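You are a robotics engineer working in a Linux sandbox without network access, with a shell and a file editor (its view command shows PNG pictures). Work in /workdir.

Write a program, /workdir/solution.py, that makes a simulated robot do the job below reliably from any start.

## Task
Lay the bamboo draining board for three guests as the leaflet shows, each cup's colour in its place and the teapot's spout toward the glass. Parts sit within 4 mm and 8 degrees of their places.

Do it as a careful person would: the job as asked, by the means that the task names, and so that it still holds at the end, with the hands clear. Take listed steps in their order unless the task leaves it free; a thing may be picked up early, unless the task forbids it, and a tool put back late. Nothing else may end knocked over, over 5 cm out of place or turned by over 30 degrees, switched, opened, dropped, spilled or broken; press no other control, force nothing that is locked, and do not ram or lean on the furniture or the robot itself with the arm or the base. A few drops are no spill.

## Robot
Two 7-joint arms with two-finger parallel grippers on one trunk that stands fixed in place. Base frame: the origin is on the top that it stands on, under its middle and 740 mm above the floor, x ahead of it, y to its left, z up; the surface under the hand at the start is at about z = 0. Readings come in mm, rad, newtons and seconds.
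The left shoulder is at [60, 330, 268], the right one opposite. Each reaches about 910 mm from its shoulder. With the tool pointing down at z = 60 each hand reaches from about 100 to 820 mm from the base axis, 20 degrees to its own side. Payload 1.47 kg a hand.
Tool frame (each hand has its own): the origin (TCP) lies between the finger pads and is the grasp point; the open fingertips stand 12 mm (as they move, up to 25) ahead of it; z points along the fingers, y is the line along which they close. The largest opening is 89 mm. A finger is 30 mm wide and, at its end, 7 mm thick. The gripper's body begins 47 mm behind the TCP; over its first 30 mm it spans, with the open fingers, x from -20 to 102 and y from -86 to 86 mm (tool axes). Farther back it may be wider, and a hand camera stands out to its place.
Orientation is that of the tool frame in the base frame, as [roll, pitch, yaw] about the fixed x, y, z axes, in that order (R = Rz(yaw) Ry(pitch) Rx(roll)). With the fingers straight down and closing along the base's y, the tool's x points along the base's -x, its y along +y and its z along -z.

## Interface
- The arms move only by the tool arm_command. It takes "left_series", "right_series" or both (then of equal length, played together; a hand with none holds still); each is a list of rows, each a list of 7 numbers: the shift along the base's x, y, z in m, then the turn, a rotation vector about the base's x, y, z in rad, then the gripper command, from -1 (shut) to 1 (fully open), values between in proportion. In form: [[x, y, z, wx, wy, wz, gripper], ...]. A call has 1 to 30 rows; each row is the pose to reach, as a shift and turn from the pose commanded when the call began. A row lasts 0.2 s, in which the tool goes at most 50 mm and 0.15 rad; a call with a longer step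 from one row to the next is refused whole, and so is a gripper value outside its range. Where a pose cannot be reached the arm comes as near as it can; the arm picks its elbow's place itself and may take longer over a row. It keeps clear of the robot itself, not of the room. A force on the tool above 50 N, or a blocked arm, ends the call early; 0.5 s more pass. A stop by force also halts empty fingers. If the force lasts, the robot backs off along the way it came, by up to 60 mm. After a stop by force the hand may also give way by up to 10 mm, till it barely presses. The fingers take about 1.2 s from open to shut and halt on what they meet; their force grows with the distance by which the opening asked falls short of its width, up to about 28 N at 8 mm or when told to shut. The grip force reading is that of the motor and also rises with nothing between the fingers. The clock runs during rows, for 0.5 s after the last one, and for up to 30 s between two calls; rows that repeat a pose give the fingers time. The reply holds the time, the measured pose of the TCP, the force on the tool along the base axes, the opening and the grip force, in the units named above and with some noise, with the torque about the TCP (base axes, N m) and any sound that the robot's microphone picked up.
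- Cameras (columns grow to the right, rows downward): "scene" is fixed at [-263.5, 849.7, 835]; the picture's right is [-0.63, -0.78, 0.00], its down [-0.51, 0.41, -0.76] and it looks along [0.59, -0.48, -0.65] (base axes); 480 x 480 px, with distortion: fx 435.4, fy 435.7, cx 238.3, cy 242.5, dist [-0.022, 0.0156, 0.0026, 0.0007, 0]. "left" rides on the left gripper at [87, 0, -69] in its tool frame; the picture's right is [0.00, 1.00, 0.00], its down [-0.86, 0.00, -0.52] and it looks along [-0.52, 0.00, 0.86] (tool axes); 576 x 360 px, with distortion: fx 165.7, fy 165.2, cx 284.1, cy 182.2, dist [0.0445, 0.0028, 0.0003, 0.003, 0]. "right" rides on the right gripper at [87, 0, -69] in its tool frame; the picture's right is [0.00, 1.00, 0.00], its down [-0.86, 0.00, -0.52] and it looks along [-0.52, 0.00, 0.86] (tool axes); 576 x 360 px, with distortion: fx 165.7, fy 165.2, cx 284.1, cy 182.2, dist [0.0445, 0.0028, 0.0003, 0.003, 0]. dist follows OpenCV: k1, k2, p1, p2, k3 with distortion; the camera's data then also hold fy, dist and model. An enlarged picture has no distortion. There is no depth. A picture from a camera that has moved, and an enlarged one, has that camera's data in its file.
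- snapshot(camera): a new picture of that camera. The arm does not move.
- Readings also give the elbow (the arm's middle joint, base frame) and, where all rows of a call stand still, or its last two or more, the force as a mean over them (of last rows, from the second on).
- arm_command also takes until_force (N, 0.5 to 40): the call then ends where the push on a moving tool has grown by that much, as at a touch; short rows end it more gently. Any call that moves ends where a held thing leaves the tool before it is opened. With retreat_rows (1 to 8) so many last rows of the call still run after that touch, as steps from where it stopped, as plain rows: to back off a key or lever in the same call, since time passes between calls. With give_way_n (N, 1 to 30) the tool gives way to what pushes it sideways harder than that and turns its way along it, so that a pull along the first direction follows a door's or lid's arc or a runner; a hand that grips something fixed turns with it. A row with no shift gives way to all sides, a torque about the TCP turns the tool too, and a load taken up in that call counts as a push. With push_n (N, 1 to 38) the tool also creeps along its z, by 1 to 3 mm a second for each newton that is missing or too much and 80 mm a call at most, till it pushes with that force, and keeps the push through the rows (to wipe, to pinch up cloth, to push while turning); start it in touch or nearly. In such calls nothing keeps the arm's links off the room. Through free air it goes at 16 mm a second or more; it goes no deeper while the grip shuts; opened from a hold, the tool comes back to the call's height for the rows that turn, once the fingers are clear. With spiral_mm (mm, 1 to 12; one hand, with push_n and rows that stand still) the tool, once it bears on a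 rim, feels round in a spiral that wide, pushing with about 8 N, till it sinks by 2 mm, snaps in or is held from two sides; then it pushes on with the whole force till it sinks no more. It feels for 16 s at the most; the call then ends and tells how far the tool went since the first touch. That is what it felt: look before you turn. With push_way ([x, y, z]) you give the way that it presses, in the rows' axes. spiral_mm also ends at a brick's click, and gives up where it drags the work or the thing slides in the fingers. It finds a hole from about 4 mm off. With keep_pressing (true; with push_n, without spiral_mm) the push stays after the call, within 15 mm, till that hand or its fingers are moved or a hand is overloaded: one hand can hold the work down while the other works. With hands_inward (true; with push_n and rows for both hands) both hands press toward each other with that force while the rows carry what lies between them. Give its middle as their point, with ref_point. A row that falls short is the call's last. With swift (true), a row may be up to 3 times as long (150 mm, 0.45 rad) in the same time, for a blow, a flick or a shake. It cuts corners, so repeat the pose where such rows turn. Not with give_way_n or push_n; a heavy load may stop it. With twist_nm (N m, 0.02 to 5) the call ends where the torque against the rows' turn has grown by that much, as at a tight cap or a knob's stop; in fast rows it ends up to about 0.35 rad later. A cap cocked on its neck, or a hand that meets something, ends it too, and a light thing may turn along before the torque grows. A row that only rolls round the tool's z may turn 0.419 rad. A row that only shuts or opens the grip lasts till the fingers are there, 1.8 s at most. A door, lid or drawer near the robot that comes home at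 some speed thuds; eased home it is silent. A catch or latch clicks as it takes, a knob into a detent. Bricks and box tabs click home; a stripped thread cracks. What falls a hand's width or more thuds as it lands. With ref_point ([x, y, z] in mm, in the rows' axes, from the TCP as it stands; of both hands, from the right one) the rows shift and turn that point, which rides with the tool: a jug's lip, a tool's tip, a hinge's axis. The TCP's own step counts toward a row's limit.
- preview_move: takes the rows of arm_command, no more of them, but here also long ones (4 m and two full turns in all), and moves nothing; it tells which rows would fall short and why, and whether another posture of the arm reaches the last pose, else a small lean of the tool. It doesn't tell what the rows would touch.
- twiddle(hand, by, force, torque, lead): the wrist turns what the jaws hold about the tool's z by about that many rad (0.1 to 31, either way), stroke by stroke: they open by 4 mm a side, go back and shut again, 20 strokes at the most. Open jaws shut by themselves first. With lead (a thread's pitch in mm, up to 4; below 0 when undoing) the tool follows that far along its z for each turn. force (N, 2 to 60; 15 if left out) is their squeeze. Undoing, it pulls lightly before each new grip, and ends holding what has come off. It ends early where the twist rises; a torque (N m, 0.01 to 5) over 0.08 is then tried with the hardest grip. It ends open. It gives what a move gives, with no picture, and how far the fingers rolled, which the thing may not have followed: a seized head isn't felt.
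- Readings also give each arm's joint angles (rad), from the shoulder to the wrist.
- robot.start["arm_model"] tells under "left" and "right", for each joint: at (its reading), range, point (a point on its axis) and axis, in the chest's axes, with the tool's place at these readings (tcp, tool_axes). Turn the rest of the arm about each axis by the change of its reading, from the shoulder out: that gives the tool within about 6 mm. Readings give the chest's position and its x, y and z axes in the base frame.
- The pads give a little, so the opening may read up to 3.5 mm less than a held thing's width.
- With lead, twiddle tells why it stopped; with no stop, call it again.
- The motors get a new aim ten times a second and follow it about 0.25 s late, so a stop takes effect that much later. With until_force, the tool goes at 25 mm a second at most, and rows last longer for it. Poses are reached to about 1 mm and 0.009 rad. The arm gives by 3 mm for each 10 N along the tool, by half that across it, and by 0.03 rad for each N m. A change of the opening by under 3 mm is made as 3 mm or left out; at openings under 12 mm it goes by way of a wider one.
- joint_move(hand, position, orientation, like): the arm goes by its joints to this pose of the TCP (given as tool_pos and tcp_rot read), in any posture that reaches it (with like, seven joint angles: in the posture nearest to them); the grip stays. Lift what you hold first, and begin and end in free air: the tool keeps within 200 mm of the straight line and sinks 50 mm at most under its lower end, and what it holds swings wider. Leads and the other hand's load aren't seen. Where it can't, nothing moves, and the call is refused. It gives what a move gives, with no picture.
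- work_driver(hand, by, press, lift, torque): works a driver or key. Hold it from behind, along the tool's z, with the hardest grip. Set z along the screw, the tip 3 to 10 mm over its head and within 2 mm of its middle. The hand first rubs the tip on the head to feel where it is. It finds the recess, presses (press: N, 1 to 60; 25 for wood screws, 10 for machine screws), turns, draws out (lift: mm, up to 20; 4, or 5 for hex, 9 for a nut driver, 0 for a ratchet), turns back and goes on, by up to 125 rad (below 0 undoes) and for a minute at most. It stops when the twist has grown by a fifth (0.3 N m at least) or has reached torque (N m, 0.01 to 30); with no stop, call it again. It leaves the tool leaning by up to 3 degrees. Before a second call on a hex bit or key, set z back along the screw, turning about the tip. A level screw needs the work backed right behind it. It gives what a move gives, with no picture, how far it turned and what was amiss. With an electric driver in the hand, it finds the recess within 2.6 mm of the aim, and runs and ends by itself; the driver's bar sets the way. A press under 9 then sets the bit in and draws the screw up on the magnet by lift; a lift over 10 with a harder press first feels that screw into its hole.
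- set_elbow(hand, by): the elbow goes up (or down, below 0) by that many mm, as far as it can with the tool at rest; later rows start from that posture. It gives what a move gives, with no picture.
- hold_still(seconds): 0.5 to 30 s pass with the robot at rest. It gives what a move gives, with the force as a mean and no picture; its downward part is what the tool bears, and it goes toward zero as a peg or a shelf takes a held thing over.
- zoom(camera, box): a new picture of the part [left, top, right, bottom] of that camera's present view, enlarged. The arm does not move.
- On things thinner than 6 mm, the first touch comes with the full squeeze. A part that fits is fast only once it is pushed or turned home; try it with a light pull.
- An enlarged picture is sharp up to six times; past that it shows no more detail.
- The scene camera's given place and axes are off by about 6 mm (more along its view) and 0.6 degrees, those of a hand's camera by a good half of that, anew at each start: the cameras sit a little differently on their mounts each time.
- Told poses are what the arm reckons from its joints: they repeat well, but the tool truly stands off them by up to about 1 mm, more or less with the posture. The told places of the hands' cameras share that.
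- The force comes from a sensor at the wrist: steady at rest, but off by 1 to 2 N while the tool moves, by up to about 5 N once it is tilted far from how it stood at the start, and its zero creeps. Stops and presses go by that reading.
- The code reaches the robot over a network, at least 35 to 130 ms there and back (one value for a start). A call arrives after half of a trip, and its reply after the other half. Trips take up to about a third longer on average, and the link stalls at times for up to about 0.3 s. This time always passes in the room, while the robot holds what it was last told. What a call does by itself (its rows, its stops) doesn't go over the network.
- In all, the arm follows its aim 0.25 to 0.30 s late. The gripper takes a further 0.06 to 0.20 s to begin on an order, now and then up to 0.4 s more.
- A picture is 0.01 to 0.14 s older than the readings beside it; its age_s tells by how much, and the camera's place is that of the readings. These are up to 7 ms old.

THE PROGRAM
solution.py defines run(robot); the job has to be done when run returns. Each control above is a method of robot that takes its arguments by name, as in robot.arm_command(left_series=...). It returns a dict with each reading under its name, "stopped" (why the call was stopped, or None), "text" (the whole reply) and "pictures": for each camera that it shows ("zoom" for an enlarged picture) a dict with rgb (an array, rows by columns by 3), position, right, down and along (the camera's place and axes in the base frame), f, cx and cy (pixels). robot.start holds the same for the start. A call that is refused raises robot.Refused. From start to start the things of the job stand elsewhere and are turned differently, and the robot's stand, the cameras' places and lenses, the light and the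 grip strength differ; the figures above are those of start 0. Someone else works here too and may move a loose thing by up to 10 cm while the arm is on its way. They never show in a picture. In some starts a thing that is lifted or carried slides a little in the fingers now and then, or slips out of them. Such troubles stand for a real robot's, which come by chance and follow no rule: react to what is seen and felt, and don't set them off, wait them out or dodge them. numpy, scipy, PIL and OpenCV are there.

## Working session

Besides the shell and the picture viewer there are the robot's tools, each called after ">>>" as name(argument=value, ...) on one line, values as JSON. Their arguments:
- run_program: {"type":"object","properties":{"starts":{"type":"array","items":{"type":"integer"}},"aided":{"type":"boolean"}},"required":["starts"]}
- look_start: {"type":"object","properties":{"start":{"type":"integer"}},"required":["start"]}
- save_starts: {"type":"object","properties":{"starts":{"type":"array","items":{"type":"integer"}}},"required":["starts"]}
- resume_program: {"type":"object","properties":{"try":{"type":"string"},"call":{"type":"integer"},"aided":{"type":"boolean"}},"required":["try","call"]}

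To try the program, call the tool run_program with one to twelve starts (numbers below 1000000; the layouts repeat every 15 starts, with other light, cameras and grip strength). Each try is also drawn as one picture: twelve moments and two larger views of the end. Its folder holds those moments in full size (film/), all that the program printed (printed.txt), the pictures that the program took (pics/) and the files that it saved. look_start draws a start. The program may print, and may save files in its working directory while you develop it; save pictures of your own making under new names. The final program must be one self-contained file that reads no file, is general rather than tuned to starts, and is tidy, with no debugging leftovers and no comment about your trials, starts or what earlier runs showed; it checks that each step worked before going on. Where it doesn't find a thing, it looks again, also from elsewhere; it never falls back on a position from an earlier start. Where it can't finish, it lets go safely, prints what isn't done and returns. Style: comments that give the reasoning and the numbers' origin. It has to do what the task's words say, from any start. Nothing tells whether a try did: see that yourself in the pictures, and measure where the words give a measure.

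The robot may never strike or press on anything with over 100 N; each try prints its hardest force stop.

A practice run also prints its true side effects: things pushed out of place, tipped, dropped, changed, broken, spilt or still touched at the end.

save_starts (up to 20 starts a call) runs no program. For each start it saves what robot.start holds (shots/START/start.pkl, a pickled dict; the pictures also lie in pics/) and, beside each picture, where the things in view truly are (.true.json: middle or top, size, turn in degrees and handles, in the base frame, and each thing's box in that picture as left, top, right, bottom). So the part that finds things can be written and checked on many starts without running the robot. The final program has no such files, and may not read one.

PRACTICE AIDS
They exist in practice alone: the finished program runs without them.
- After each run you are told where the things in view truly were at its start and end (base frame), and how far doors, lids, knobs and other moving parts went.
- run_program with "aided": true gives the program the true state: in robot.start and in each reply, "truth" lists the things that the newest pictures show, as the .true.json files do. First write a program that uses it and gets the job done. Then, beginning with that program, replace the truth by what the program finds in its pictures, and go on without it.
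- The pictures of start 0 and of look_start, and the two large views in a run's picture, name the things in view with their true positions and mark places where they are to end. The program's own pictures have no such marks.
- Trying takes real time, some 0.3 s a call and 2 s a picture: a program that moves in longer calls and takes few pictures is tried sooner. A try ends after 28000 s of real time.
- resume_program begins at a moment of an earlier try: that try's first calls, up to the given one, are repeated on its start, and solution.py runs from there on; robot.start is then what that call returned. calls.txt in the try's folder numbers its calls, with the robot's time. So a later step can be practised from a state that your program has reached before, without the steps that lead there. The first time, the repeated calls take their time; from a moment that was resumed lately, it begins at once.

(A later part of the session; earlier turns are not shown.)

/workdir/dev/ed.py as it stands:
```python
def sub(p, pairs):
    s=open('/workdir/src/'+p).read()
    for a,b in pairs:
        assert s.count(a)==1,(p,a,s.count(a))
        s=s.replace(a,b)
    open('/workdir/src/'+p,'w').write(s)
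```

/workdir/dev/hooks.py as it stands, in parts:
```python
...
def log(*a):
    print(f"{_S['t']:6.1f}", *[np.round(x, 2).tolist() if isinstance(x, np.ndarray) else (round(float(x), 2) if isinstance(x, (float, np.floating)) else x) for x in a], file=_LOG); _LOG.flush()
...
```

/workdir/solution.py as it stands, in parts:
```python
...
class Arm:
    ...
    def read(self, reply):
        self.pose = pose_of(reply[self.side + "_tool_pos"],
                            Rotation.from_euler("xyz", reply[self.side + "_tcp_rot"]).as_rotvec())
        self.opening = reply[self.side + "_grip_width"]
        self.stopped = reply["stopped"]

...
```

```bash
cd /workdir && sed -n 1050,1500p solution.py
```

```text
        self.begun = False  # until a part has been picked up, all are on the table

    def lay_out(self, board):
        self.board.put(board)
        self.last_loss = board
        y = board[1, 3]
        self.wall.put(upright(0, y + TABLE_HALF))
        self.table = (0, TABLE_FRONT, y - TABLE_HALF + 20, y + TABLE_HALF - 20)

    def known(self, *but):
        return [thing for thing in (self.stand, self.wall, self.board, self.leaflet, *self.parts)
                if thing.offset is not None and thing not in but]

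    def blocks(self, *but):
        return np.array([row for thing in self.known(*but) for row in thing.blocks()])

    def lost(self):
        return [part for part in self.parts if part.offset is None]

    def loose(self):
        return [part for part in self.parts if part.offset is not None and part.carrier is None]

    def held_by(self, *arms):
        return [part for part in self.parts if part.carrier in arms]

    def with_seat(self, kind):
        """The parts of a kind whose seats are ready for them."""
        return [part for part in self.parts if part.kind is kind and part.base.is_home]

    def forget(self, thing):
        """Whatever stood on it is no longer known either."""
        for part in self.parts:
            if part.carrier is thing:
                self.forget(part)
        self.last_loss = thing.pose
        thing.state = thing.kind, None, None

    def unhidden(self, thing, views):
        """These views, less what other things hide of this one: only what stands higher than its edges can."""
        level = apply(thing.pose, thing.shape.edges[:, :3])[:, 2].min()
        hulls = [apply(other.pose, hull) for other in self.known(thing, self.wall) for hull in other.shape.hulls]
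        hulls = [np.maximum(hull, (-np.inf, -np.inf, level)) for hull in hulls if hull[:, 2].max() > level + 1]
        return [view.behind(hulls) for view in views]

    def measure(self, thing, views, reach, freedom):
        """The best pose within reach (mm) of where a thing is thought to be, its support, and how much of it shows."""
        if not views:
            return thing.pose, 0.0, 0.0
        shape, guess = thing.shape, thing.pose
        views = self.unhidden(thing, views)
        best = best_fit(shape, [guess], views, freedom)
        if best[1] < SURE and best[2] > 0:
            guesses = search(shape, views, around(guess, reach), 2, guess[2, 3])
            guesses = [shape.turned_like(pose, guess) for pose in guesses]
            if freedom is ASKEW:
                guesses += [way for pose in (guess, *guesses[:1]) for way in tipped_ways(shape, pose, views[0].eye)]
            if isinstance(thing.carrier, Arm) and best[1] < FOUND:
                guesses += slid_ways(guess) + swivelled_ways(guess, thing.carrier.pose, shape.width)
            other = best_fit(shape, guesses, views, freedom)
            # A sliver of an outline fits anywhere, so another pose must show enough and be clearly better.
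            if other[1] > best[1] + 0.08 and other[2] > min(0.3, best[2]):
                best = other
        return best

    @staticmethod
    def stands_open(thing, views):
        """The teapot's rim passes for its lid's, but its dark mouth gives over 0.85, and under the lid 0.4 at most."""
        near = showing(TEAPOT, thing.pose, views) if thing.kind is TEAPOT else []
        return bool(near) and support(MOUTH, fit(TEAPOT, thing.pose, near, FLAT), near)[0] > 0.65

    def recheck(self, views):
        """Forget the loose parts that these pictures show to be gone: what falls may push others away."""
        for part in self.loose():
            near = showing(part.shape, part.pose, views)
            if near and part.pose[2, 3] < 3:
                near = self.unhidden(part, near)
                _, score, seen = best_fit(part.shape, [part.pose], near, FLAT)
                if seen > 2 and score < GONE:
                    self.forget(part)

    def guesses(self, kind, views, area, count):
        """(shape, pose, freedom) for where parts of a kind may be: on the table, the board or what is laid on it."""
        board, outline = np.array(self.board.blocks()), self.board.points
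        x0, y0 = np.maximum(area[::2], outline[:, :2].min(axis=0))
        x1, y1 = np.minimum(area[1::2], outline[:, :2].max(axis=0))

        def on_table(shape, views=views):
            return [pose for pose in search(shape, views, area, count) if gap(pose[None, :3, 3], board) > 0]

        def on_board(shape, levels):
            return [pose for level in levels if self.begun and x0 < x1 and y0 < y1
                    for pose in search(shape, views, (x0, x1, y0, y1), 2, level)]

        # An outline is still found from 3 mm above or below, so levels 6 mm apart miss nothing.
        seats = [part.goal[2, 3] + up for part in self.with_seat(kind) for up in (0, 6)]
        levels = {6 * round(level / 6) - 1 for level in (29, 35, 41, 47, *seats)}
        yield from ((kind, pose, FLAT) for pose in on_table(kind))
        yield from ((kind, pose, ASKEW) for pose in on_board(kind, levels))
        for shape in LYING.get(kind, []) if self.begun else []:
            # Bowls roll till they meet something, often the board's side, whose edges would then outweigh theirs.
            beside = [view.behind([outline[outline[:, 2] > BOARD_TOP / 2]]) for view in views]
            for poses, seen_in in ((on_table(shape, beside), beside), (on_board(shape, (35, 45)), views)):
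                for pose in poses:
                    yield shape, refit_lying(shape, pose, showing(shape, pose, seen_in)), ASKEW
        if self.begun and kind is COASTER:
            yield from ((shape, pose, FLAT) for shape in (UPTURNED, ON_END) for pose in on_table(shape))
            yield from ((UPTURNED, pose, ASKEW) for pose in on_board(UPTURNED, (29, 35, 41, 47)))
            for pose in self.leaning(views):
                # It may just as well lean on another part, and then lies only roughly in the plane that was searched.
                loosely = fit(UPTURNED, pose, showing(UPTURNED, pose, views), 3 * ASKEW, (10, 8, 6, 5, 4, 3))
                yield from itertools.product((COASTER, UPTURNED), (pose, loosely), [ASKEW])

    def leaning(self, views):
        """Guesses for a coaster that has one end on the table and the other on an edge of the board.

        Its length makes that 20 degrees at the least, and steps of 7 degrees move its ends by 6 mm.
        """
        for side, (length, distance) in enumerate(((180, 110), (110, 180)) * 2):
            for slope in np.radians(range(20, 63, 7)):
                frame = (self.board.pose @ upright(0, 0, 0, side * np.pi / 2)
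                         @ pose_of((0, -distance, BOARD_TOP), (slope, 0, 0)))
                for pose in search(UPTURNED, [view.within(frame) for view in views], (-length, length, -60, 0), 1):
                    yield frame @ pose

    def candidates(self, kind, views, area, count):
        """(rank, kind, shape, pose) for whatever looks like a part of this kind."""
        # The edges of known parts could pass for this kind's, so they are left out; but it may stand on some.
        bases = [base for part in self.with_seat(kind) for base in (part.base, part.base.base)]
        hulls = [apply(other.pose, hull)
                 for other in self.known(*bases) if other in self.parts for hull in other.shape.hulls]
        empty = [part.goal for part in self.with_seat(kind) if self.stands_open(part.base, views)]
        views = [view.behind(hulls) for view in views]
        for shape, pose, freedom in self.guesses(kind, views, area, count):
            pose, score, seen = best_fit(shape, [pose], showing(shape, pose, views), freedom)
            needed = FOUND if kind in (shape, LID) else FOUND_UPTURNED if kind is COASTER else FOUND_LYING
            # A fit that is free to rise and tip finds some match in any one picture, so it needs more than two.
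            if score > needed and seen > (0.5 if freedom is FLAT else 2) and all(apart(pose, at) > 8 for at in empty):
                # A longer outline is less likely to match by chance, or to match a part of something else.
                yield score * np.sqrt(len((shape if kind is COASTER else kind).edges)), kind, shape, pose

    def find(self, things, views, area):
        """Give poses to these lost parts: the best borne out among those that stand clear of all else."""
        candidates = [candidate for kind, count in Counter(thing.kind for thing in things).items()
                      for candidate in self.candidates(kind, views, area, 3 + 2 * count)]
        for _, kind, shape, pose in sorted(candidates, key=lambda candidate: -candidate[0]):
            for thing in [thing for thing in things if thing.kind is kind and thing.offset is None][:1]:
                # Its middle, from just above where a seat would hold it, must be free of all else.
                core = np.vstack([shape.hulls[0] * (0.7 if shape is kind else 0.4), (0, 0, 0)])
                if gap(apply(pose, np.maximum(core, (-np.inf, -np.inf, thing.sink + 2))), self.blocks()) > 0:
                    thing.state = shape, None, pose
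        self.sort_by_colour(things, views)
        for thing in things:
            if thing.offset is not None:
                thing.seen_at(thing.pose)

    @staticmethod
    def sort_by_colour(things, views):
        """Share out the poses among the cups of each kind so that each gets the one of its colour."""
        for kind in (AROMA_CUP, TASTING_CUP):
            cups = [thing for thing in things if thing.kind is kind]
            found = [(cup.state, tint_inside(cup.shape, cup.pose, views)) for cup in cups if cup.offset is not None]
            order = min(itertools.permutations(cups, len(found)), key=lambda order: sum(
                np.linalg.norm(tint - TINTS[cup.name.split()[0]]) for cup, (_, tint) in zip(order, found)))
            for cup in cups:
                cup.state = kind, None, None
            for cup, (state, _) in zip(order, found):
                cup.state = state

    def find_leaflet(self, views):
        """It stands beyond the board and faces the robot; its lower edge leads to it."""
        x, y = self.board.pose[:2, 3]
        guesses = search(LEAFLET, views, (x + 110, TABLE_FRONT, y - 300, y + 300), 3,
                         yaws=-np.pi / 2 + np.arange(-0.5, 0.5, 0.02))
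        pose, score, _ = best_fit(LEAFLET, guesses, views, FLAT * 7, (30, 20, 12, 8, 5, 3, 2))
        if score > THERE:
            self.leaflet.put(pose)


# ---------------------------------------------------------------------------
# Choosing the arm, the grip and the way.
# ---------------------------------------------------------------------------

OPEN_TO_PICK, OPEN_TO_LEAVE = 14, 10  # wider than the part, both sides together
HOVER = 60.0                          # of the fingertips or a part's foot over their aim, for a first look
DRAG = 70.0                           # over half of a coaster's length, the most that it can reach over the board
RELAY = 2.5                           # the cost of setting a part down on its way
TALL = 200.0                          # the stand, the leaflet and the wall are taller, the parts lower
# (radius, greatest azimuth) by which a way may go: round the leaflet, off the wall, or out from beside the trunk.
DETOURS = (None, (430, np.pi), (330, np.pi), (400, 0.9), (330, 0.4))
LEANS = (0.0, 0.17, -0.17, 0.35, -0.35, 0.52, -0.52)


def grips_for(shape):
    """The tool's poses in a part's frame, each with a cost for being less than the plain one."""
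    # The teapot is held by its belly, with the spout toward the camera or away from it.
    angles = [end + off for end in (0, np.pi) for off in (0, 0.4, -0.4)] if shape is TEAPOT else [0.0]
    # A coaster can be held toward one end, as far as the 30 mm pads stay on it; but
    # the farther out it is held, the likelier it is to fall end over end if it slips.
    shifts = (0, 12, -12, 23, -23, 34, -34) if shape in (COASTER, UPTURNED) else [0]
    for lean, angle, shift in itertools.product(LEANS, angles, shifts):
        # A leaning finger is set so that the part's axis runs slantwise over its pad from near the lower corner.
        aside = 20 * np.sin(lean)
        height = shape.tips + (15 - abs(aside)) * abs(np.sin(lean))
        grip = tool_pose((shift, 0, height), angle, lean) @ pose_of((-aside, 0, -fingertip(shape.width)))
        yield 6 * abs(lean) + abs(np.sin(angle)) + (shift / 20) ** 2, grip


def slanted_grip(shape):
    """For a fallen part: the tool leans 45 degrees toward its x, and as far the other way once that points up."""
    x, z, lean = shape.slant
    return tool_pose((x, 0, z), np.pi * (lean > 0), lean) @ pose_of((0, 0, 12 - fingertip(shape.width)))


def hover_height(shape):
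    return shape.height - shape.tips + HOVER


@dataclass
class Plan:
    cost: float
    arm: Arm = None
    pick: np.ndarray = None  # the tool's pose on the part
    spot: np.ndarray = None  # where on the table the part goes first; None: straight to its place, or onto its foot


class Planner:
    def __init__(self, scene, arms):
        self.scene, self.arms = scene, arms
        self.refused = []  # (arm, tool pose) that the robot turned out not to reach

    def link_room(self, arm, tool):
        """The robot keeps its links off itself but not off the wall or the leaflet."""
        tall = [row for thing in (self.scene.wall, self.scene.leaflet)
                if thing.offset is not None for row in thing.blocks()]
        return gap(arm.link_points(tool), np.array(tall)) - LINK_RADIUS

    def berth(self, arm, points):
        """How far these points of a hand lie beyond where the robot may refuse to go, for fear of meeting itself.

        Its previews keep up to 80 mm off a column's axis, and 135 mm off the other arm's from the shoulder up.
        """
        return min((np.hypot(*(points[:, :2] - other.shoulder[:2]).T)
                    - np.where((other is not arm) & (points[:, 2] > 200), 135, 80)).min() for other in self.arms)

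    def strain(self, arm, tool, rise, opening, blocks):
        """How awkward it is to come down to this pose from so far above it; infinite if it can't be done."""
        slack = min(arm.slack(tool), arm.slack(raised(tool, rise)))
        twist = abs(arm.stance_of(tool)[3])
        if slack < 0 or twist > MAX_TWIST or any(
                other is arm and apart(pose, tool) < 12 and np.abs(pose - tool)[:3, :3].max() < 0.3
                for other, pose in self.refused):
            return np.inf
        points = apply(tool, hand_points(round(opening)))
        # What is lower than the fingertips is what the part stands on.
        room = min(gap(points, blocks[blocks[:, 5] > points[:, 2].min() - 0.5]), self.link_room(arm, tool),
                   gap(arm.wrist_at(tool)[None], blocks[blocks[:, 5] < TALL]) - LINK_RADIUS)
        berth = min(self.berth(arm, points), self.berth(arm, points + rise * UP))
        bend = min(arm.bend(tool), arm.bend(raised(tool, rise)))
        if room < 3 or berth < -20 or bend < 0.15 or points[:, 2].min() < 1:
            return np.inf
        return ((max(0, 15 - room) / 10) ** 2 + (max(0, 40 - slack) / 30) ** 2 + (max(0, 10 - berth) / 8) ** 2
                + (max(0, 0.5 - bend) / 0.25) ** 2 + 0.05 * twist ** 2)

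    def best_turn(self, arm, thing, pose, grip, rise, opening, gone=()):
        """The strain and the tool's pose for the best of the ways round in which the part is the same."""
        blocks = self.scene.blocks(thing, *gone)
        tools = [pose @ turn @ grip for turn in thing.shape.turns]
        return min(((self.strain(arm, tool, rise, opening, blocks), tool) for tool in tools), key=lambda pair: pair[0])

    def best_place(self, arm, thing, goal, grip):
        return self.best_turn(arm, thing, goal, grip, thing.sink + HOVER, thing.shape.width + OPEN_TO_LEAVE)

    def picks(self, thing, pose, gone=()):
        """All workable (cost, arm, grip, tool) for the part at this pose, the best first."""
        rise, opening = hover_height(thing.shape), thing.shape.width + OPEN_TO_PICK
        options = [(cost + strain, arm, grip, tool) for arm in self.arms for cost, grip in grips_for(thing.shape)
                   for strain, tool in [self.best_turn(arm, thing, pose, grip, rise, opening, gone)]]
        return sorted((option for option in options if option[0] < np.inf), key=lambda option: option[0])

    def best_move(self, thing, picks, goal):
        best = Plan(np.inf)
        for cost, arm, grip, tool in picks:
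            if cost >= best.cost:
                break
            cost += self.best_place(arm, thing, goal, grip)[0]
            if cost < best.cost:
                best = Plan(cost, arm, tool)
        return best

    def free_spots(self, thing, arms):
        """Open places on the table, those first that are handy for these arms and not far from the part."""
        _, front, y0, y1 = self.scene.table
        blocks, spots = self.scene.blocks(thing), []
        for x, y in itertools.product(np.arange(110, front - 150, 30), np.arange(y0 + 80, y1 - 80, 30)):
            room = gap(np.array([(x, y, 0)]), blocks) - thing.shape.radius
            if room > 25:
                stretch = max(80, *(arm.stretch(x, y) for arm in arms))
                spots.append((stretch + 4 * max(0, 45 - room) + 0.1 * apart(thing.pose, upright(x, y)), x, y))
        chosen = []
        for _, x, y in sorted(spots):
            if all(apart(spot, upright(x, y)) > 80 for spot in chosen):
                chosen.append(upright(x, y))
        turns = np.arange(0, thing.shape.period, np.pi / 3) if thing.shape.period else [0.0]
        return [spot @ upright(0, 0, 0, turn) for spot in chosen[:4] for turn in turns]

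    def plan_for(self, thing):
        """Straight to its place if that is easy, else by way of the table, to change the grip or the hand."""
        picks = self.picks(thing, thing.footing)
        best = self.best_move(thing, picks, thing.goal)
        if picks and best.cost > 4:
            for spot in self.free_spots(thing, [picks[0][1]]) + self.free_spots(thing, self.arms):
                first = self.best_move(thing, picks, spot)
                # A poor grip counts only half for a part that is merely set down on the table.
                cost = first.cost / 2 + RELAY
                if cost < best.cost:
                    cost += self.best_move(thing, self.picks(thing, spot), thing.goal).cost
                    if cost < best.cost:
                        best = Plan(cost, first.arm, first.pick, spot)
        return best

    def plan_upright(self, thing):
        """Stand a fallen part up where it lies, or first carry it to where there is room for that."""
        shape = thing.shape
        grip, rise, opening = slanted_grip(shape), hover_height(shape), shape.width + OPEN_TO_PICK

        def from_here(pose):
            return min((Plan(strain, arm, tool) for arm in self.arms
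                        for strain, tool in [self.best_turn(arm, thing, pose, grip, rise, opening)]),
                       key=lambda plan: plan.cost)

        best, picks = from_here(thing.footing), self.picks(thing, thing.footing)
        for spot in self.free_spots(thing, [picks[0][1]]) if picks and best.cost > RELAY else []:
            first = self.best_move(thing, picks, spot)
            cost = first.cost + RELAY + from_here(spot).cost
            if cost < best.cost:
                best = Plan(cost, first.arm, first.pick, spot)
        return best

    def plan(self, thing):
        """The coasters are all alike, so the loose one that is easiest to move takes this one's part."""
        twins = [part for part in self.scene.parts if part is thing or (
            part.kind is thing.kind is COASTER and part.offset is not None and not part.is_home)]
        plans = []
        for twin in twins:
            thing.swap(twin)
            plans.append((self.plan_upright(thing) if thing.has_fallen else self.plan_for(thing), twin))
            thing.swap(twin)
        best, twin = min(plans, key=lambda pair: pair[0].cost)
        if best.cost == np.inf:
            raise NoRoom(f"no hand has room to move the {thing.name}")
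        thing.swap(twin)
        return best

    def plan_aside(self, thing):
        """To some open place on the table."""
        picks = self.picks(thing, thing.footing)
        for spot in self.free_spots(thing, [picks[0][1]]) if picks else []:
            best = self.best_move(thing, picks, spot)
            if best.arm is not None and apart(spot, thing.pose) > 80:
                return Plan(best.cost, best.arm, best.pick, spot)
        raise NoRoom(f"no hand has room to move the {thing.name} aside")

    def in_the_way(self, thing):
        """The parts that have to go before a hand gets at this one, the uppermost first; None if that would not help.

        With all its neighbours gone, each that leaves room after all is let back, the early steps first.
        """
        pose = thing.footing
        gone = [part for part in self.scene.parts
                if part is not thing and part.offset is not None and apart(part.pose, pose) < 170]
        if not self.picks(thing, pose, gone):
            return None
        for part in gone:
            others = [other for other in gone if other is not part]
            if part.carrier not in gone and self.picks(thing, pose, others):
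                gone = others
        return gone[::-1]

    def plan_drag(self, thing):
        """The arm, its shut fingers' pose on the part's top, and the shift from there toward the most open table."""
        points, blocks = thing.points, self.scene.blocks(thing)
        top = points[points[:, 2] > points[:, 2].max() - 3].mean(axis=0)
        headings = np.arange(0, 6.28, np.pi / 12)
        shift = max((upright(DRAG * np.cos(heading), DRAG * np.sin(heading)) for heading in headings),
                    key=lambda shift: gap(apply(shift, points) * (1, 1, 0), blocks))
        # The fingers follow the part down, to the table if it gets away from under them.
        end = raised(shift, 10 - top[2])
        best = Plan(np.inf)
        for arm, heading, lean in itertools.product(self.arms, headings, LEANS):
            tool = tool_pose(top, heading, lean) @ pose_of((0, 0, -fingertip(0)))
            cost = 6 * abs(lean) + sum(self.strain(arm, pose, HOVER, 0, blocks) for pose in (tool, end @ tool))
            if cost < best.cost:
                best = Plan(cost, arm, tool)
        if best.arm is None:
            raise NoRoom(f"no hand has room to move the {thing.name}")
        return best.arm, best.pick, shift

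    def way(self, arm, goal, detours):
        """Stances that lead to a pose over everything, and no higher than needed: a part that slips falls less far.

        The first is straight over the hand and the last straight over the goal.
        """
        held = self.scene.held_by(arm)
        # Someone may have moved a loose part by up to 100 mm, and a lost one may be anywhere, even on the board.
        unsure = [drum(part.shape.radius + 100, part.points[:, 2].max(), *part.pose[:2, 3])
                  for part in self.scene.loose()]
        unsure += [drum(2000, BOARD_TOP + part.shape.height) for part in self.scene.lost()]
        blocks = np.vstack([self.scene.blocks(*held), *((*block, 0) for block in (drum(2000, 0), *unsure))])
        points = np.vstack([hand_points(round(arm.opening)),
                            *(apply(thing.offset, np.vstack(thing.shape.hulls)) for thing in held)])

        tall = blocks[:, 5] > TALL

        def tall_room(tool):
            """Off what can't be passed over; the robot's berth has a margin of its own, and gets 20 mm's credit."""
            hand = apply(tool, points)
            return min(gap(hand, blocks[tall]), self.berth(arm, hand) + 20)

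        if gap(apply(goal, points), blocks[tall]) < 1:
            raise OutOfReach(f"no room there for the {arm.side} hand")
        tight = [(tool, tall_room(tool)) for tool in (arm.aim, goal)]

        def is_clear(tool, room):
            # Where a way begins or ends close to something tall, the room need only grow from there.
            needed = min(room, *(least - 1 + apart(tool, end) / 8 for end, least in tight))
            return (arm.slack(tool) >= -3 and arm.bend(tool) > 0 and gap(apply(tool, points), blocks[~tall]) >= room
                    and tall_room(tool) >= needed and self.link_room(arm, tool) >= 2)

        def clear(a, b, room):
            change = np.abs(b - a)
            count = 2 + int((change[0] + a[0] * change[1] + change[2] + 100 * change[3] + 300 * change[4]) / 20)
            return all(is_clear(arm.tool_at(stance), room) for stance in np.linspace(a, b, count))

        ends = np.array([arm.stance_of(arm.aim), arm.stance_of(goal)])
        # A detour has to save 90 mm of height.
        options = sorted(itertools.product(np.arange(ends[:, 2].min(), 460, 15), detours),
                         key=lambda option: option[0] + 90 * bool(option[1]))
        for room, (height, detour) in itertools.product((20, 10, 2), options):
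            stances = list(np.maximum(ends, (-np.inf, -np.inf, height, -np.inf, -np.inf)))
            if detour:
                radius, azimuth = detour
                stances[1:1] = [np.array([radius, np.clip(end[1], -azimuth, azimuth), *end[2:]]) for end in stances]
            if all(clear(a, b, room) for a, b in zip(stances, stances[1:])):
                return stances
        raise OutOfReach(f"no clear way for the {arm.side} hand")


# ---------------------------------------------------------------------------
# The job.
# ---------------------------------------------------------------------------
```

```bash
cd /workdir && sed -n 1500,1780p solution.py
```

```text
TOUCH = 5.0         # N; the force reading is off by up to 2 N while the tool moves
SQUEEZE = 5.0       # mm, for about 17 N; fingers told to shut would snap at a part as it slips, and throw it over
FULL_SQUEEZE = 9.0  # for pressing on a part, and for the coasters, which swivel when held off their middle
SURVEY_HEIGHT = 300  # of the TCP, which keeps the fingertips over the leaflet's 265 mm
PARK_HEIGHT = 450    # over the other hand's camera, and so out of its pictures
TRIES = 18           # for one part; every fifth goes to a fresh look at everything
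# Twists at which the camera's 120 degrees add up to a circle.  From one place a round thing
# passes for a smaller one nearer by, so a search has to see everything from two.
ALL_ROUND = (-2.1, 0.0, 2.1)
TWICE_ROUND = (-2.6, -1.56, -0.52, 0.52, 1.56, 2.6)


class Job:
    def __init__(self, robot):
        self.arms = [Arm(robot, side) for side in ("left", "right")]
        self.scene = Scene()
        self.planner = Planner(self.scene, self.arms)
        self.parked = set()

    # Moving about.

    def follow(self, arm, stances):
        rise = stances[0][2] - arm.aim[2, 3]
        if rise > 1 and not arm.slide(raised(arm.aim, rise)):
            raise Trouble(f"the {arm.side} hand could not rise")
        for a, b in zip(stances, stances[1:]):
            # The joints bow a way by about 12 mm in 160, which is within the room left for it.
            # A leaning tool strays from the blend as it twists or tips, so it goes in shorter pieces too.
            radius, _, height, twist, lean = abs(b - a)
            pieces = 1 + int(max(np.hypot(radius, height) / 160, lean / 0.55, twist * max(abs(a[4]), abs(b[4])) / 0.8))
            for stance in np.linspace(a, b, pieces + 1)[1:]:
                arm.swing(arm.tool_at(stance))

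    def travel(self, arm, goal):
        """Straight up, across by the joints, and straight down to the goal."""
        stances = self.planner.way(arm, goal, DETOURS)
        self.parked.discard(arm)
        try:
            self.follow(arm, stances)
        except OutOfReach:
            # The robot knows its own body better; the widest detour keeps farthest from it.
            self.follow(arm, self.planner.way(arm, goal, DETOURS[-1:]))
        if not arm.slide(goal):
            raise OutOfReach(f"the {arm.side} hand could not come down")

    def park(self, arm):
        """High up and out to its own side, as far as the wall lets it."""
        if arm not in self.parked:
            sideways = self.scene.wall.pose[1, 3] - 150 - arm.shoulder[1]
            azimuth = min(0.9 * arm.outward, np.arcsin(np.clip(sideways / 330, -0.3, 1)))
            goal = arm.tool_at((330, azimuth, PARK_HEIGHT, 0, 0))
            try:
                self.travel(arm, goal)
            except OutOfReach:
                # High over everything, the robot can be left to find its own way round its body.
                arm.slide(raised(arm.aim, PARK_HEIGHT - arm.aim[2, 3]))
                arm.swing(goal)
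            self.parked.add(arm)

    def use(self, arm):
        for other in self.arms:
            if other is not arm:
                self.park(other)

    def look_from(self, arm, x, y, height, look, twists=ALL_ROUND):
        """The pictures that look() takes as the wrist turns, from over this point or as near to it as is easy."""
        self.use(arm)
        radius, azimuth, *_ = arm.stance_of(tool_pose((x, y, height), 0))
        azimuth, views = np.clip(azimuth, -MAX_AZIMUTH, MAX_AZIMUTH), []
        for twist in sorted(twists, reverse=bool(arm.stance_of(arm.aim)[3] > 0)):
            # Near the other arm the robot may refuse; a look from farther back then has to do.
            for limit in (560, 460, 360):
                try:
                    self.travel(arm, arm.tool_at((np.clip(radius, 330, limit), azimuth, height, twist, 0)))
                except OutOfReach:
                    continue
                views += look()
                break
        return views

    def handiest(self, x, y):
        return min(self.arms, key=lambda arm: arm.stretch(x, y))

    # Finding things.

    def look_at_board(self, arm, count):
        """In so many pictures side by side."""
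        cuts = np.linspace(-175, 175, count + 1)
        return [view for left, right in zip(cuts, cuts[1:]) for view in arm.look_at(
            apply(self.scene.board.pose, corners((left - 10, right + 10, -110, 110, BOARD_TOP, 100))))]

    def find_board(self):
        """Nothing is known yet, so the hands stay high, each in front of its own shoulder."""
        for arm in self.arms:
            arm.slide(raised(arm.aim, max(0, SURVEY_HEIGHT + 30 - arm.aim[2, 3])))
        views = []
        for twist, azimuth in ((0, -0.4), (2, -0.3), (-2, -0.3)):
            # The hand that is farther over on the other's side makes room first.
            for arm in sorted(self.arms, key=lambda arm: arm.outward * arm.aim[1, 3]):
                arm.swing(arm.tool_at((420, azimuth * arm.outward, SURVEY_HEIGHT + 30, twist, 0)))
                views += arm.look_wide(2)
            guesses = search(BOARD, views, (100, 650, -650, 650), 3)
            # The cameras' mounts are not measured yet, so pictures disagree by some millimetres.
            pose, score, _ = best_fit(BOARD, guesses, views, FLAT * 7, (12, 8, 5, 3, 2))
            if score > THERE:
                self.scene.lay_out(pose)
                return
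        raise Trouble("the board is not to be seen")

    def survey(self):
        """Each hand looks all round from two stations on its side, and measures its mount on the board."""
        scene, views = self.scene, []
        for arm in self.arms:
            x, y = scene.board.pose[:2, 3]
            high = [view for station in (y + 430 * arm.outward, y + 150 * arm.outward)
                    for view in self.look_from(arm, 350, station, SURVEY_HEIGHT, lambda: arm.look_wide(3))]
            low = self.look_from(arm, x, y, 180, lambda: self.look_at_board(arm, 2))
            arm.mount, pose = fit_mount(BOARD, scene.board.pose, high + low)
            score, _ = support(BOARD, pose, low)
            if score < FOUND:
                raise Trouble("the board is not where it was first seen")
            scene.board.put(pose)
            views += high
        scene.find_leaflet(views)
        scene.find(scene.parts, views, scene.table)

    def look_for_lost(self, x, y, reach):
        """Look all round from over a point for whatever is missing."""
        scene = self.scene
        if scene.lost():
            arm = self.handiest(x, y)
            views = self.look_from(arm, x, y, SURVEY_HEIGHT, lambda: arm.look_wide(3), TWICE_ROUND)
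            x0, x1, y0, y1 = scene.table
            area = max(x0, x - reach), min(x1, x + reach), max(y0, y - reach), min(y1, y + reach)
            scene.recheck(views)
            scene.find(scene.lost(), views, area)

    def look_everywhere(self):
        """A part on its side is recognised only from within some 250 mm, so the stations stand close together."""
        y = self.scene.board.pose[1, 3]
        stations = [upright(x, y + aside) for x in (220, 460) for aside in (-450, -150, 150, 450)]
        for station in sorted(stations, key=lambda station: apart(station, self.scene.last_loss)):
            self.look_for_lost(*station[:2, 3], 450)

    def check_board(self, views):
        """Measure the board afresh: a hand's errors then drop out of its aim."""
        scene = self.scene
        pose, score, seen = scene.measure(scene.board, views, 130, UPRIGHT)
        if seen > 0.25 and score < FOUND:
            raise Trouble("the board is not to be seen")
        # From low down, the parts on it leave little in sight, and that counts only if it fits well.
        if seen > 0.25 or (seen > 0.05 and score > SURE):
            scene.board.put(pose)

    def check_board_round(self, arm, place, reach):
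        self.check_board(arm.look_at(corners((*around(place, reach), BOARD_TOP, BOARD_TOP))))

    def check_neighbours(self, arm, place, thing):
        """Someone may have moved a thing by up to 100 mm, and the hand needs some 90 mm round it."""
        scene = self.scene
        views = arm.look_at(corners((*around(place, 170), 0, 50)))
        for other in (scene.board, *scene.loose()):
            if other is not thing and gap(place[None, :3, 3] * (1, 1, 0), np.array(other.blocks())) < 100:
                last = other.state
                _, score, seen = scene.measure(other, views, 6, FLAT)
                # If it turns up nowhere else, it may just be in shade, and its place is still kept clear of.
                if score < THERE and seen > 0.5 and not self.look_nearby(other, views):
                    other.state = last

    def look_nearby(self, thing, views):
        """Search these pictures for a thing that is not where it was; tells whether it turned up."""
        scene, last = self.scene, thing.pose
        if thing is scene.board:
            pose, score, seen = scene.measure(thing, views, 130, FLAT)
            thing.put(pose)
            return score > FOUND and seen > 0.3
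        scene.forget(thing)
        scene.find([thing], views, around(last, 140))
        return thing.offset is not None

    def check_face(self, thing, views):
        """Only its hollows tell which way up a coaster lies: they give 0.4 or more, and its plain underside nothing."""
        views = self.scene.unhidden(thing, views)
        score, seen = support(HOLLOWS, fit(COASTER, thing.pose, views, UPRIGHT), views)
        shape = COASTER if score > GONE else UPTURNED
        if seen > 0.5 and shape is not thing.shape:
            thing.state = shape, None, thing.pose
            raise Trouble(f"the {thing.name} lies the other way up")

    def sight(self, arm, thing, freedom):
        """Measure a part from close by.  If it is gone, look for it, and have the step begun again."""
        views = arm.look_at(thing.surround)
        pose, score, seen = self.scene.measure(thing, views, 12, freedom)
        if score < GONE or seen < 0.25:
            x, y = thing.pose[:2, 3]
            if not self.look_nearby(thing, arm.look_wide(2)):
                self.look_for_lost(x, y, 250)
            raise Trouble(f"the {thing.name} is not where it was")
        thing.seen_at(pose)
        if thing.shape in (COASTER, UPTURNED):
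            self.check_face(thing, views)

    def inspect(self):
        """Measure everything on the board from all round, and check the cups' colours."""
        scene = self.scene
        x, y = scene.board.pose[:2, 3]
        arm = self.handiest(x, y)
        views = self.look_from(arm, x, y, 220, lambda: self.look_at_board(arm, 3))
        self.check_board(views)
        for part in scene.parts:
            if part.carrier is not None and scene.stands_open(part.carrier, views):
                scene.forget(part)
            elif part.carrier is not None:
                # Little shows of a part that bears another; how that one stands tells the rest.
                freedom = FLAT if any(other.carrier is part for other in scene.parts) else ASKEW
                pose, score, seen = scene.measure(part, views, 6, freedom)
                if seen > 0.7 and not (score > THERE and part.sits(pose)):
                    # Nothing that was laid is touched again without a closer look.
                    x, y = part.pose[:2, 3]
                    arm = self.handiest(x, y)
                    close = self.look_from(arm, x, y, 170, lambda: arm.look_at(part.surround))
                    pose, score, seen = scene.measure(part, close, 12, freedom)
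                if seen > 0.7 and score > GONE:
                    part.seen_at(pose)
                elif seen > 0.7:
                    scene.forget(part)
        scene.sort_by_colour([part for part in scene.parts if part.carrier is not None], views)

    # Handling a part.

    def approach(self, arm, tool, rise):
        """Go to so far over a pose; one that the arm turns out not to reach is not planned again."""
        try:
            self.travel(arm, raised(tool, rise))
            if not arm.reaches(tool):
                raise OutOfReach(f"the {arm.side} hand does not reach down there")
        except OutOfReach:
            self.planner.refused.append((arm, tool))
            raise

    def lower(self, arm, tool):
        """Come down feeling for a touch; what is met on the way is left again at once."""
        if not arm.slide(tool, 5, until_force=TOUCH):
            arm.slide(raised(arm.aim, 20))
            raise Trouble(f"the {arm.side} hand met something")

    def pick(self, thing, plan):
        arm, shape, planned = plan.arm, thing.shape, thing.footing
        grip, opening = inverse(planned) @ plan.pick, shape.width + OPEN_TO_PICK
        on_table, was_home = planned[2, 3] < 3 and tilt_of(thing.pose) < 0.03, thing.is_home
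        self.use(arm)
        # The fingers narrow before they set out and widen only over the part.
        arm.grip(min(arm.asked, opening))
        self.approach(arm, plan.pick, hover_height(shape))
        arm.grip(opening)
        self.check_neighbours(arm, planned, thing)
        # Look from the hover, from just over the part, and with the fingers round it.
        for rise, freedom in ((shape.height - shape.tips + 10, FLAT), (0, UPRIGHT)):
            self.sight(arm, thing, freedom if on_table else ASKEW)
            if thing.is_home and not was_home:
                raise Trouble(f"the {thing.name} is in its place after all")
            tool = shape.turned_like(thing.footing, planned) @ grip
            strain = self.planner.strain(arm, tool, 0, opening, self.scene.blocks(thing))
            if apart(tool, plan.pick) > 10 or strain == np.inf:
                raise Trouble(f"things have moved round the {thing.name}")
            self.lower(arm, raised(tool, rise))
        self.sight(arm, thing, UPRIGHT if on_table else ASKEW)
        arm.grip(shape.width - (FULL_SQUEEZE if thing.kind is COASTER else SQUEEZE))
        if arm.is_empty or arm.opening > shape.width + 2.5:
            arm.grip(opening)
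            raise Trouble(f"the fingers did not close on the {thing.name} as they should")
        thing.put(thing.pose, arm)
        self.scene.begun = True
        self.check_hold(thing)
        before = thing.pose
        arm.slide(raised(arm.aim, 20), 7)
        self.check_hold(thing)
        if thing.pose[2, 3] < before[2, 3] + 10:
            # Half of the lift went into sliding, so the pads have lost its widest place: better to grip afresh.
            arm.slide(raised(arm.aim, -20), 2, until_force=TOUCH)
```

```bash
cd /workdir && sed -n 1780,2020p solution.py; grep -n "spiral\|FAULT\|STOPPED" runs/038_*/log.txt
```

```text
            arm.slide(raised(arm.aim, -20), 2, until_force=TOUCH)
            self.let_go(thing, planned, False)
            raise Trouble(f"the {thing.name} has slid in the fingers")

    def check_hold(self, thing):
        """Measure how a part sits in the fingers, where it may have slid."""
        arm = thing.carrier
        if arm.is_empty:
            raise Trouble(f"the {thing.name} has slipped")
        # In the slanted grip the rim is seen edge-on, which tells nothing sure.
        if abs(thing.offset[2, 2]) > 0.8:
            pose, score, _ = self.scene.measure(thing, arm.look_at(thing.surround), 12, ASKEW)
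            if score > THERE:
                thing.put(pose, arm)

    def goal_seen(self, thing, spot, reach):
        """Where the held part is to go, by a fresh look."""
        if spot is not None:
            return spot
        arm, base = thing.carrier, thing.base
        self.check_board_round(arm, thing.goal, reach)
        if base is not self.scene.board:
            pose, score, seen = self.scene.measure(base, arm.look_at(base.points), 3, FLAT)
            if seen > 0.5 and score < GONE:
                self.scene.forget(base)
                raise Trouble(f"the {base.name} is not where it was")
            if seen > 0.5 and score > 0.65:
                base.put(pose, base.carrier)
        return thing.goal

    def carry(self, thing, spot, sink):
        """Bring the held part over its goal, and again if the goal has moved or the part has swivelled meanwhile."""
        arm, goal = thing.carrier, thing.goal if spot is None else spot
        for _ in range(4):
            strain, tool = self.planner.best_place(arm, thing, goal, inverse(thing.offset))
            if strain == np.inf:
                break
            try:
                self.approach(arm, tool, sink + HOVER)
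            except OutOfReach:
                continue
            finally:
                self.check_hold(thing)
            planned, goal = goal, self.goal_seen(thing, spot, 150)
            self.check_neighbours(arm, goal, thing)
            if apart(planned, goal) < 10 and tilt_of(thing.pose) < 0.2:
                return goal
        raise NoRoom(f"the {arm.side} hand has no room to set the {thing.name} down")

    def place(self, thing, spot):
        """Set the held part into its seat, or down on this spot of the table."""
        arm, sink = thing.carrier, thing.sink if spot is None else 0
        goal = self.carry(thing, spot, sink)

        def aim(rise):
            return raised(thing.shape.turned_like(goal, thing.pose) @ inverse(thing.offset), rise)

        self.lower(arm, aim(sink + 5))
        for attempt in range(4):
            self.check_hold(thing)
            goal = self.goal_seen(thing, spot, 110)
            arm.slide(aim(sink + 2))
            arm.slide(aim(-8), 2, until_force=TOUCH - 1)
            if attempt > 0 and thing.pose[2, 3] - goal[2, 3] > 3:
                # Twice on the seat's edge: the aim is off by more than the play, so feel round for the seat.
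                arm.grip(thing.shape.width - FULL_SQUEEZE)
                arm.slide(arm.aim, push_n=6, spiral_mm=4, push_way=[0, 0, -1])
                self.check_hold(thing)
            if thing.pose[2, 3] - goal[2, 3] < 3 or attempt == 3:
                break
            arm.slide(raised(arm.aim, 5))
        self.let_go(thing, goal, spot is None)

    def let_go(self, thing, goal, on_base):
        arm, shape = thing.carrier, thing.shape
        pose = shape.turned_like(thing.pose, goal)
        arm.grip(shape.width + OPEN_TO_LEAVE)
        thing.put(pose if on_base else upright(*pose[:2, 3], goal[2, 3], yaw_of(pose)), thing.base if on_base else None)
        # Slowly, in case the part clings to a pad.
        arm.slide(raised(arm.aim, shape.height - shape.tips + 15), 12)
        if on_base:
            self.check_board_round(arm, goal, 110)
            self.sight(arm, thing, ASKEW)

    def let_down(self, thing, spots):
        """With the hand leaning as it is, lower a part that may hang anyhow till the table bears it."""
        arm = thing.carrier
        for spot in spots:
            radius, azimuth, *_ = arm.stance_of(tool_pose(spot[:3, 3], 0))
            try:
                self.travel(arm, arm.tool_at((radius, azimuth, 150, *arm.stance_of(arm.aim)[3:])))
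                break
            except OutOfReach:
                continue
        # Twice a touch is enough to swivel it level again.
        arm.slide(raised(arm.aim, -arm.aim[2, 3]), 5, until_force=2 * TOUCH)

    def free_hand(self, thing):
        """Set a held part down anywhere on the table, or find where it fell."""
        arm = thing.carrier
        spots = self.planner.free_spots(thing, [arm])
        for spot in spots if not arm.is_empty else []:
            try:
                return self.place(thing, spot)
            except NoRoom:
                continue
            except Trouble as trouble:
                break
        if not arm.is_empty:
            self.let_down(thing, spots)
        # Even a part that has slipped may have landed between the fingertips.
        arm.grip(thing.shape.width + OPEN_TO_LEAVE)
        self.look_again_for(thing)

    def look_again_for(self, thing):
        """Find a part that has got away, and see what it has done to the laid ones."""
        x, y = thing.pose[:2, 3]
        self.scene.forget(thing)
        self.look_for_lost(x, y, 300)
        if any(part.carrier is not None for part in self.scene.parts):
            self.inspect()

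    def move(self, thing, plan):
        try:
            self.pick(thing, plan)
            if thing.has_fallen and plan.spot is None:
                thing.stand_up()
                self.free_hand(thing)
                if thing.has_fallen and thing.kind in LYING:
                    # Let go on its rim, a bowl rolls on to its side or its foot.
                    self.look_again_for(thing)
            else:
                self.place(thing, plan.spot)
        except Trouble as trouble:
            if thing.carrier is plan.arm:
                self.free_hand(thing)
            raise

    def take_stock(self):
        """When a step keeps failing, something is not where it is thought to be: look at everything afresh."""
        for arm in self.arms:
            self.park(arm)
        self.inspect()
        for part in self.scene.loose():
            self.scene.forget(part)
        self.look_for_lost(*self.scene.board.pose[:2, 3], 450)
        self.look_everywhere()

    def drag(self, thing):
        """Pull a part clear with the fingertips on its top: rubber holds on it better than it does on wood."""
        arm, tool, shift = self.planner.plan_drag(thing)
        self.use(arm)
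        arm.grip(0)
        self.approach(arm, tool, HOVER)
        planned = thing.pose
        self.sight(arm, thing, ASKEW)
        if apart(planned, thing.pose) > 5:
            raise Trouble(f"the {thing.name} has moved")
        arm.slide(raised(tool, -5), 5, until_force=TOUCH - 1)
        arm.slide(shift @ arm.aim, 3, push_n=TOUCH - 1, push_way=[0, 0, -1])
        arm.slide(raised(arm.pose, HOVER))
        self.look_again_for(thing)

    def set_aside(self, thing):
        """Bring a part out into the open, after whatever hems it in."""
        others = self.planner.in_the_way(thing)
        if others is None:
            return self.drag(thing)
        for part in (*others, thing):
            self.move(part, self.planner.plan_aside(part))

    def advance(self, thing):
        """Do the one thing that brings this part nearer to its place."""
        # Parts that are up on the board or on another, but not in their places; the uppermost first.
        strays = [part for part in reversed(self.scene.parts)
                  if part is not thing and part.offset is not None and part.pose[2, 3] > 10 and not part.is_home]
        if thing.offset is None:
            self.look_everywhere()
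        elif strays:
            self.set_aside(strays[0])
        else:
            try:
                plan = self.planner.plan(thing)
            except NoRoom:
                self.set_aside(thing)
            else:
                self.move(thing, plan)

    def lay_parts(self):
        """Work on the first part that is not in its place; after any trouble, go on from what is then seen."""
        tries = dict.fromkeys(self.scene.parts, 0)
        while waiting := [part for part in self.scene.parts if not part.is_home]:
            thing = waiting[0]
            tries[thing] += 5 if thing.offset is None else 1
            if tries[thing] > TRIES:
                raise Trouble(f"giving up on the {thing.name}")
            try:
                for part in self.scene.held_by(*self.arms):
                    self.free_hand(part)
                if tries[thing] % 5 == 0:
                    self.take_stock()
                else:
                    self.advance(thing)
            except Trouble as trouble:
                print(trouble)

    def work(self):
        self.find_board()
        self.survey()
        self.look_everywhere()
        for _ in range(3):
            self.lay_parts()
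            self.inspect()
            if all(part.is_home for part in self.scene.parts):
                break

    def retire(self):
        """Leave nothing in the fingers, and take the hands away; without the board there is no map to move by."""
        for arm in self.arms if self.scene.table is not None else []:
            try:
                for part in self.scene.held_by(arm):
                    self.free_hand(part)
                self.park(arm)
            except Trouble as trouble:
                print(trouble)


def run(robot):
    job = Job(robot)
    for stage in (job.work, job.retire):
        try:
            stage()
        except Exception as fault:  # even after an unforeseen one, the hands must let go and the outcome be told
            print(fault)
    undone = [part.name for part in job.scene.parts if not part.is_home]
    print("Not done: " + ", ".join(undone) if undone else "The board is laid.")
runs/038_start242/log.txt:256: 502.4 STOPPED arm_command stopped in row 2 (left hand): the held thing left the tool; the commanded pose is now the measured one
runs/038_start243/log.txt:390: 749.1 STOPPED arm_command stopped in row 3 (right hand): the held thing left the tool; the commanded pose is now the measured one
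```

```bash
cd /workdir && cat build.sh; grep -n -A2 "except Trouble as trouble" src/70_job.py; for f in src/*.py; do echo $f; tail -n 3 $f | cat -A | cut -c1-80; done
```

```text
#!/bin/sh
# build.sh        -> dev build with logging;  build.sh final -> clean build
cd /workdir
if [ "$1" = final ]; then cat src/*.py | grep -v '#D$' > solution.py; else cat src/*.py dev/hooks.py $1 > solution.py; fi
python3 -c "import ast;ast.parse(open('solution.py').read())"
404:            except Trouble as trouble:
405-                log("TROUBLE (free_hand)", trouble)  #D
406-                break
--
433:        except Trouble as trouble:
434-            log("TROUBLE (move)", trouble)  #D
435-            if thing.carrier is plan.arm:
--
507:            except Trouble as trouble:
508-                print(trouble)
509-                log("TROUBLE", trouble)  #D
--
528:            except Trouble as trouble:
529-                print(trouble)
530-
src/10_geometry.py
def carried(pose, outline):$
    return np.c_[apply(pose, outline[:, :3]), outline[:, 3:6] @ pose[:3, :3].T, 
$
src/20_shapes.py
            for k, guest in enumerate(TINTS)]$
         + [(f"{guest} aroma cup", AROMA_CUP, f"{guest} cups' coaster", (-26, 0,
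         + [(f"{guest} tasting cup", TASTING_CUP, f"{guest} cups' coaster", (26,
src/30_vision.py
        view.camera = view.told @ mount$
    return mount, pose$
$
src/40_arm.py
        half = size / 2 * max(1 / 6, *((high - low) / size))$
        middle = np.clip((low + high) / 2, half, size - half)$
        return [self.zoom([*(middle - half), *(middle + half)])]$
src/50_scene.py
        log("   leaflet", pose[:3, 3] if pose is not None else None, score)  #D$
        if score > THERE:$
            self.leaflet.put(pose)$
src/60_planner.py
            if all(clear(a, b, room) for a, b in zip(stances, stances[1:])):$
                return stances$
        raise OutOfReach(f"no clear way for the {arm.side} hand")$
src/70_job.py
            import traceback; log("FAULT", traceback.format_exc())  #D$
    undone = [part.name for part in job.scene.parts if not part.is_home]$
    print("Not done: " + ", ".join(undone) if undone else "The board is laid.")$
```

```bash
cd /workdir && python3 - <<'E'
import sys; sys.path.insert(0,'dev')
from ed import sub
sub('70_job.py', [('''            except Trouble as trouble:
                log("TROUBLE (free_hand)", trouble)  #D''','''            except Trouble:
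                log("TROUBLE (free_hand)", __import__("sys").exc_info()[1])  #D'''),
('''        except Trouble as trouble:
            log("TROUBLE (move)", trouble)  #D''','''        except Trouble:
            log("TROUBLE (move)", __import__("sys").exc_info()[1])  #D''')])
E
./build.sh final
python3 - <<'E'
import re
s=open('/workdir/solution.py').read()
for m in re.finditer(r'\n{4,}',s): print('triple blank at', s[:m.start()].count('\n')+1)
L=s.split('\n')
for i,l in enumerate(L):
    if l.startswith('# -----') and not L[i-1].startswith('#'):
        n=0
        while L[i-1-n]=='': n+=1
        print(i+1,n)
E
for f in src/*.py; do echo $f; head -n 3 $f | cat -A | cut -c1-60; done
```

```text
triple blank at 134
triple blank at 692
32 1
138 3
366 1
696 3
915 2
1228 2
1497 2
src/10_geometry.py
"""Lay a bamboo tea draining board for three guests, as its 
$
The parts stand anywhere on the table, and each goes into a 
src/20_shapes.py
$
$
# ----------------------------------------------------------
src/30_vision.py
$
# ----------------------------------------------------------
# Seeing.  Everything is found by its edges: they hold under
src/40_arm.py
$
$
# ----------------------------------------------------------
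src/50_scene.py
$
$
# ----------------------------------------------------------
src/60_planner.py
$
$
# ----------------------------------------------------------
src/70_job.py
$
$
# ----------------------------------------------------------
```

```bash
cd /workdir && python3 - <<'E'
for f in ('10_geometry','30_vision'):
    p=f'src/{f}.py'; s=open(p).read().rstrip('\n')+'\n'; open(p,'w').write(s)
p='src/30_vision.py'; s=open(p).read(); open(p,'w').write('\n'+s)
E
./build.sh final; python3 - <<'E'
import re
s=open('/workdir/solution.py').read()
print([s[:m.start()].count('\n')+1 for m in re.finditer(r'\n{4,}',s)])
E
grep -n "log(\|open(\|#D\|truth\|pickle" solution.py; python3 dev/unused.py; python3 -c "import solution"; cp solution.py bak/final_039.py; md5sum solution.py
```

```text
[]
347:# The guests' colours from the left, as log(green / red) and log(blue / green) inside a cup.
667:    return np.median(np.diff(np.log(colours + 10.0)), axis=0) if len(colours) else np.array(TINTS["white"])
1114:    def stands_open(thing, views):
1179:        empty = [part.goal for part in self.with_seat(kind) if self.stands_open(part.base, views)]
1710:            if part.carrier is not None and scene.stands_open(part.carrier, views):
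['run', '_', '__post_init__', '__init__']
undefined set()
7d2222f8e3900ad759ab722450d2596b  solution.py
```

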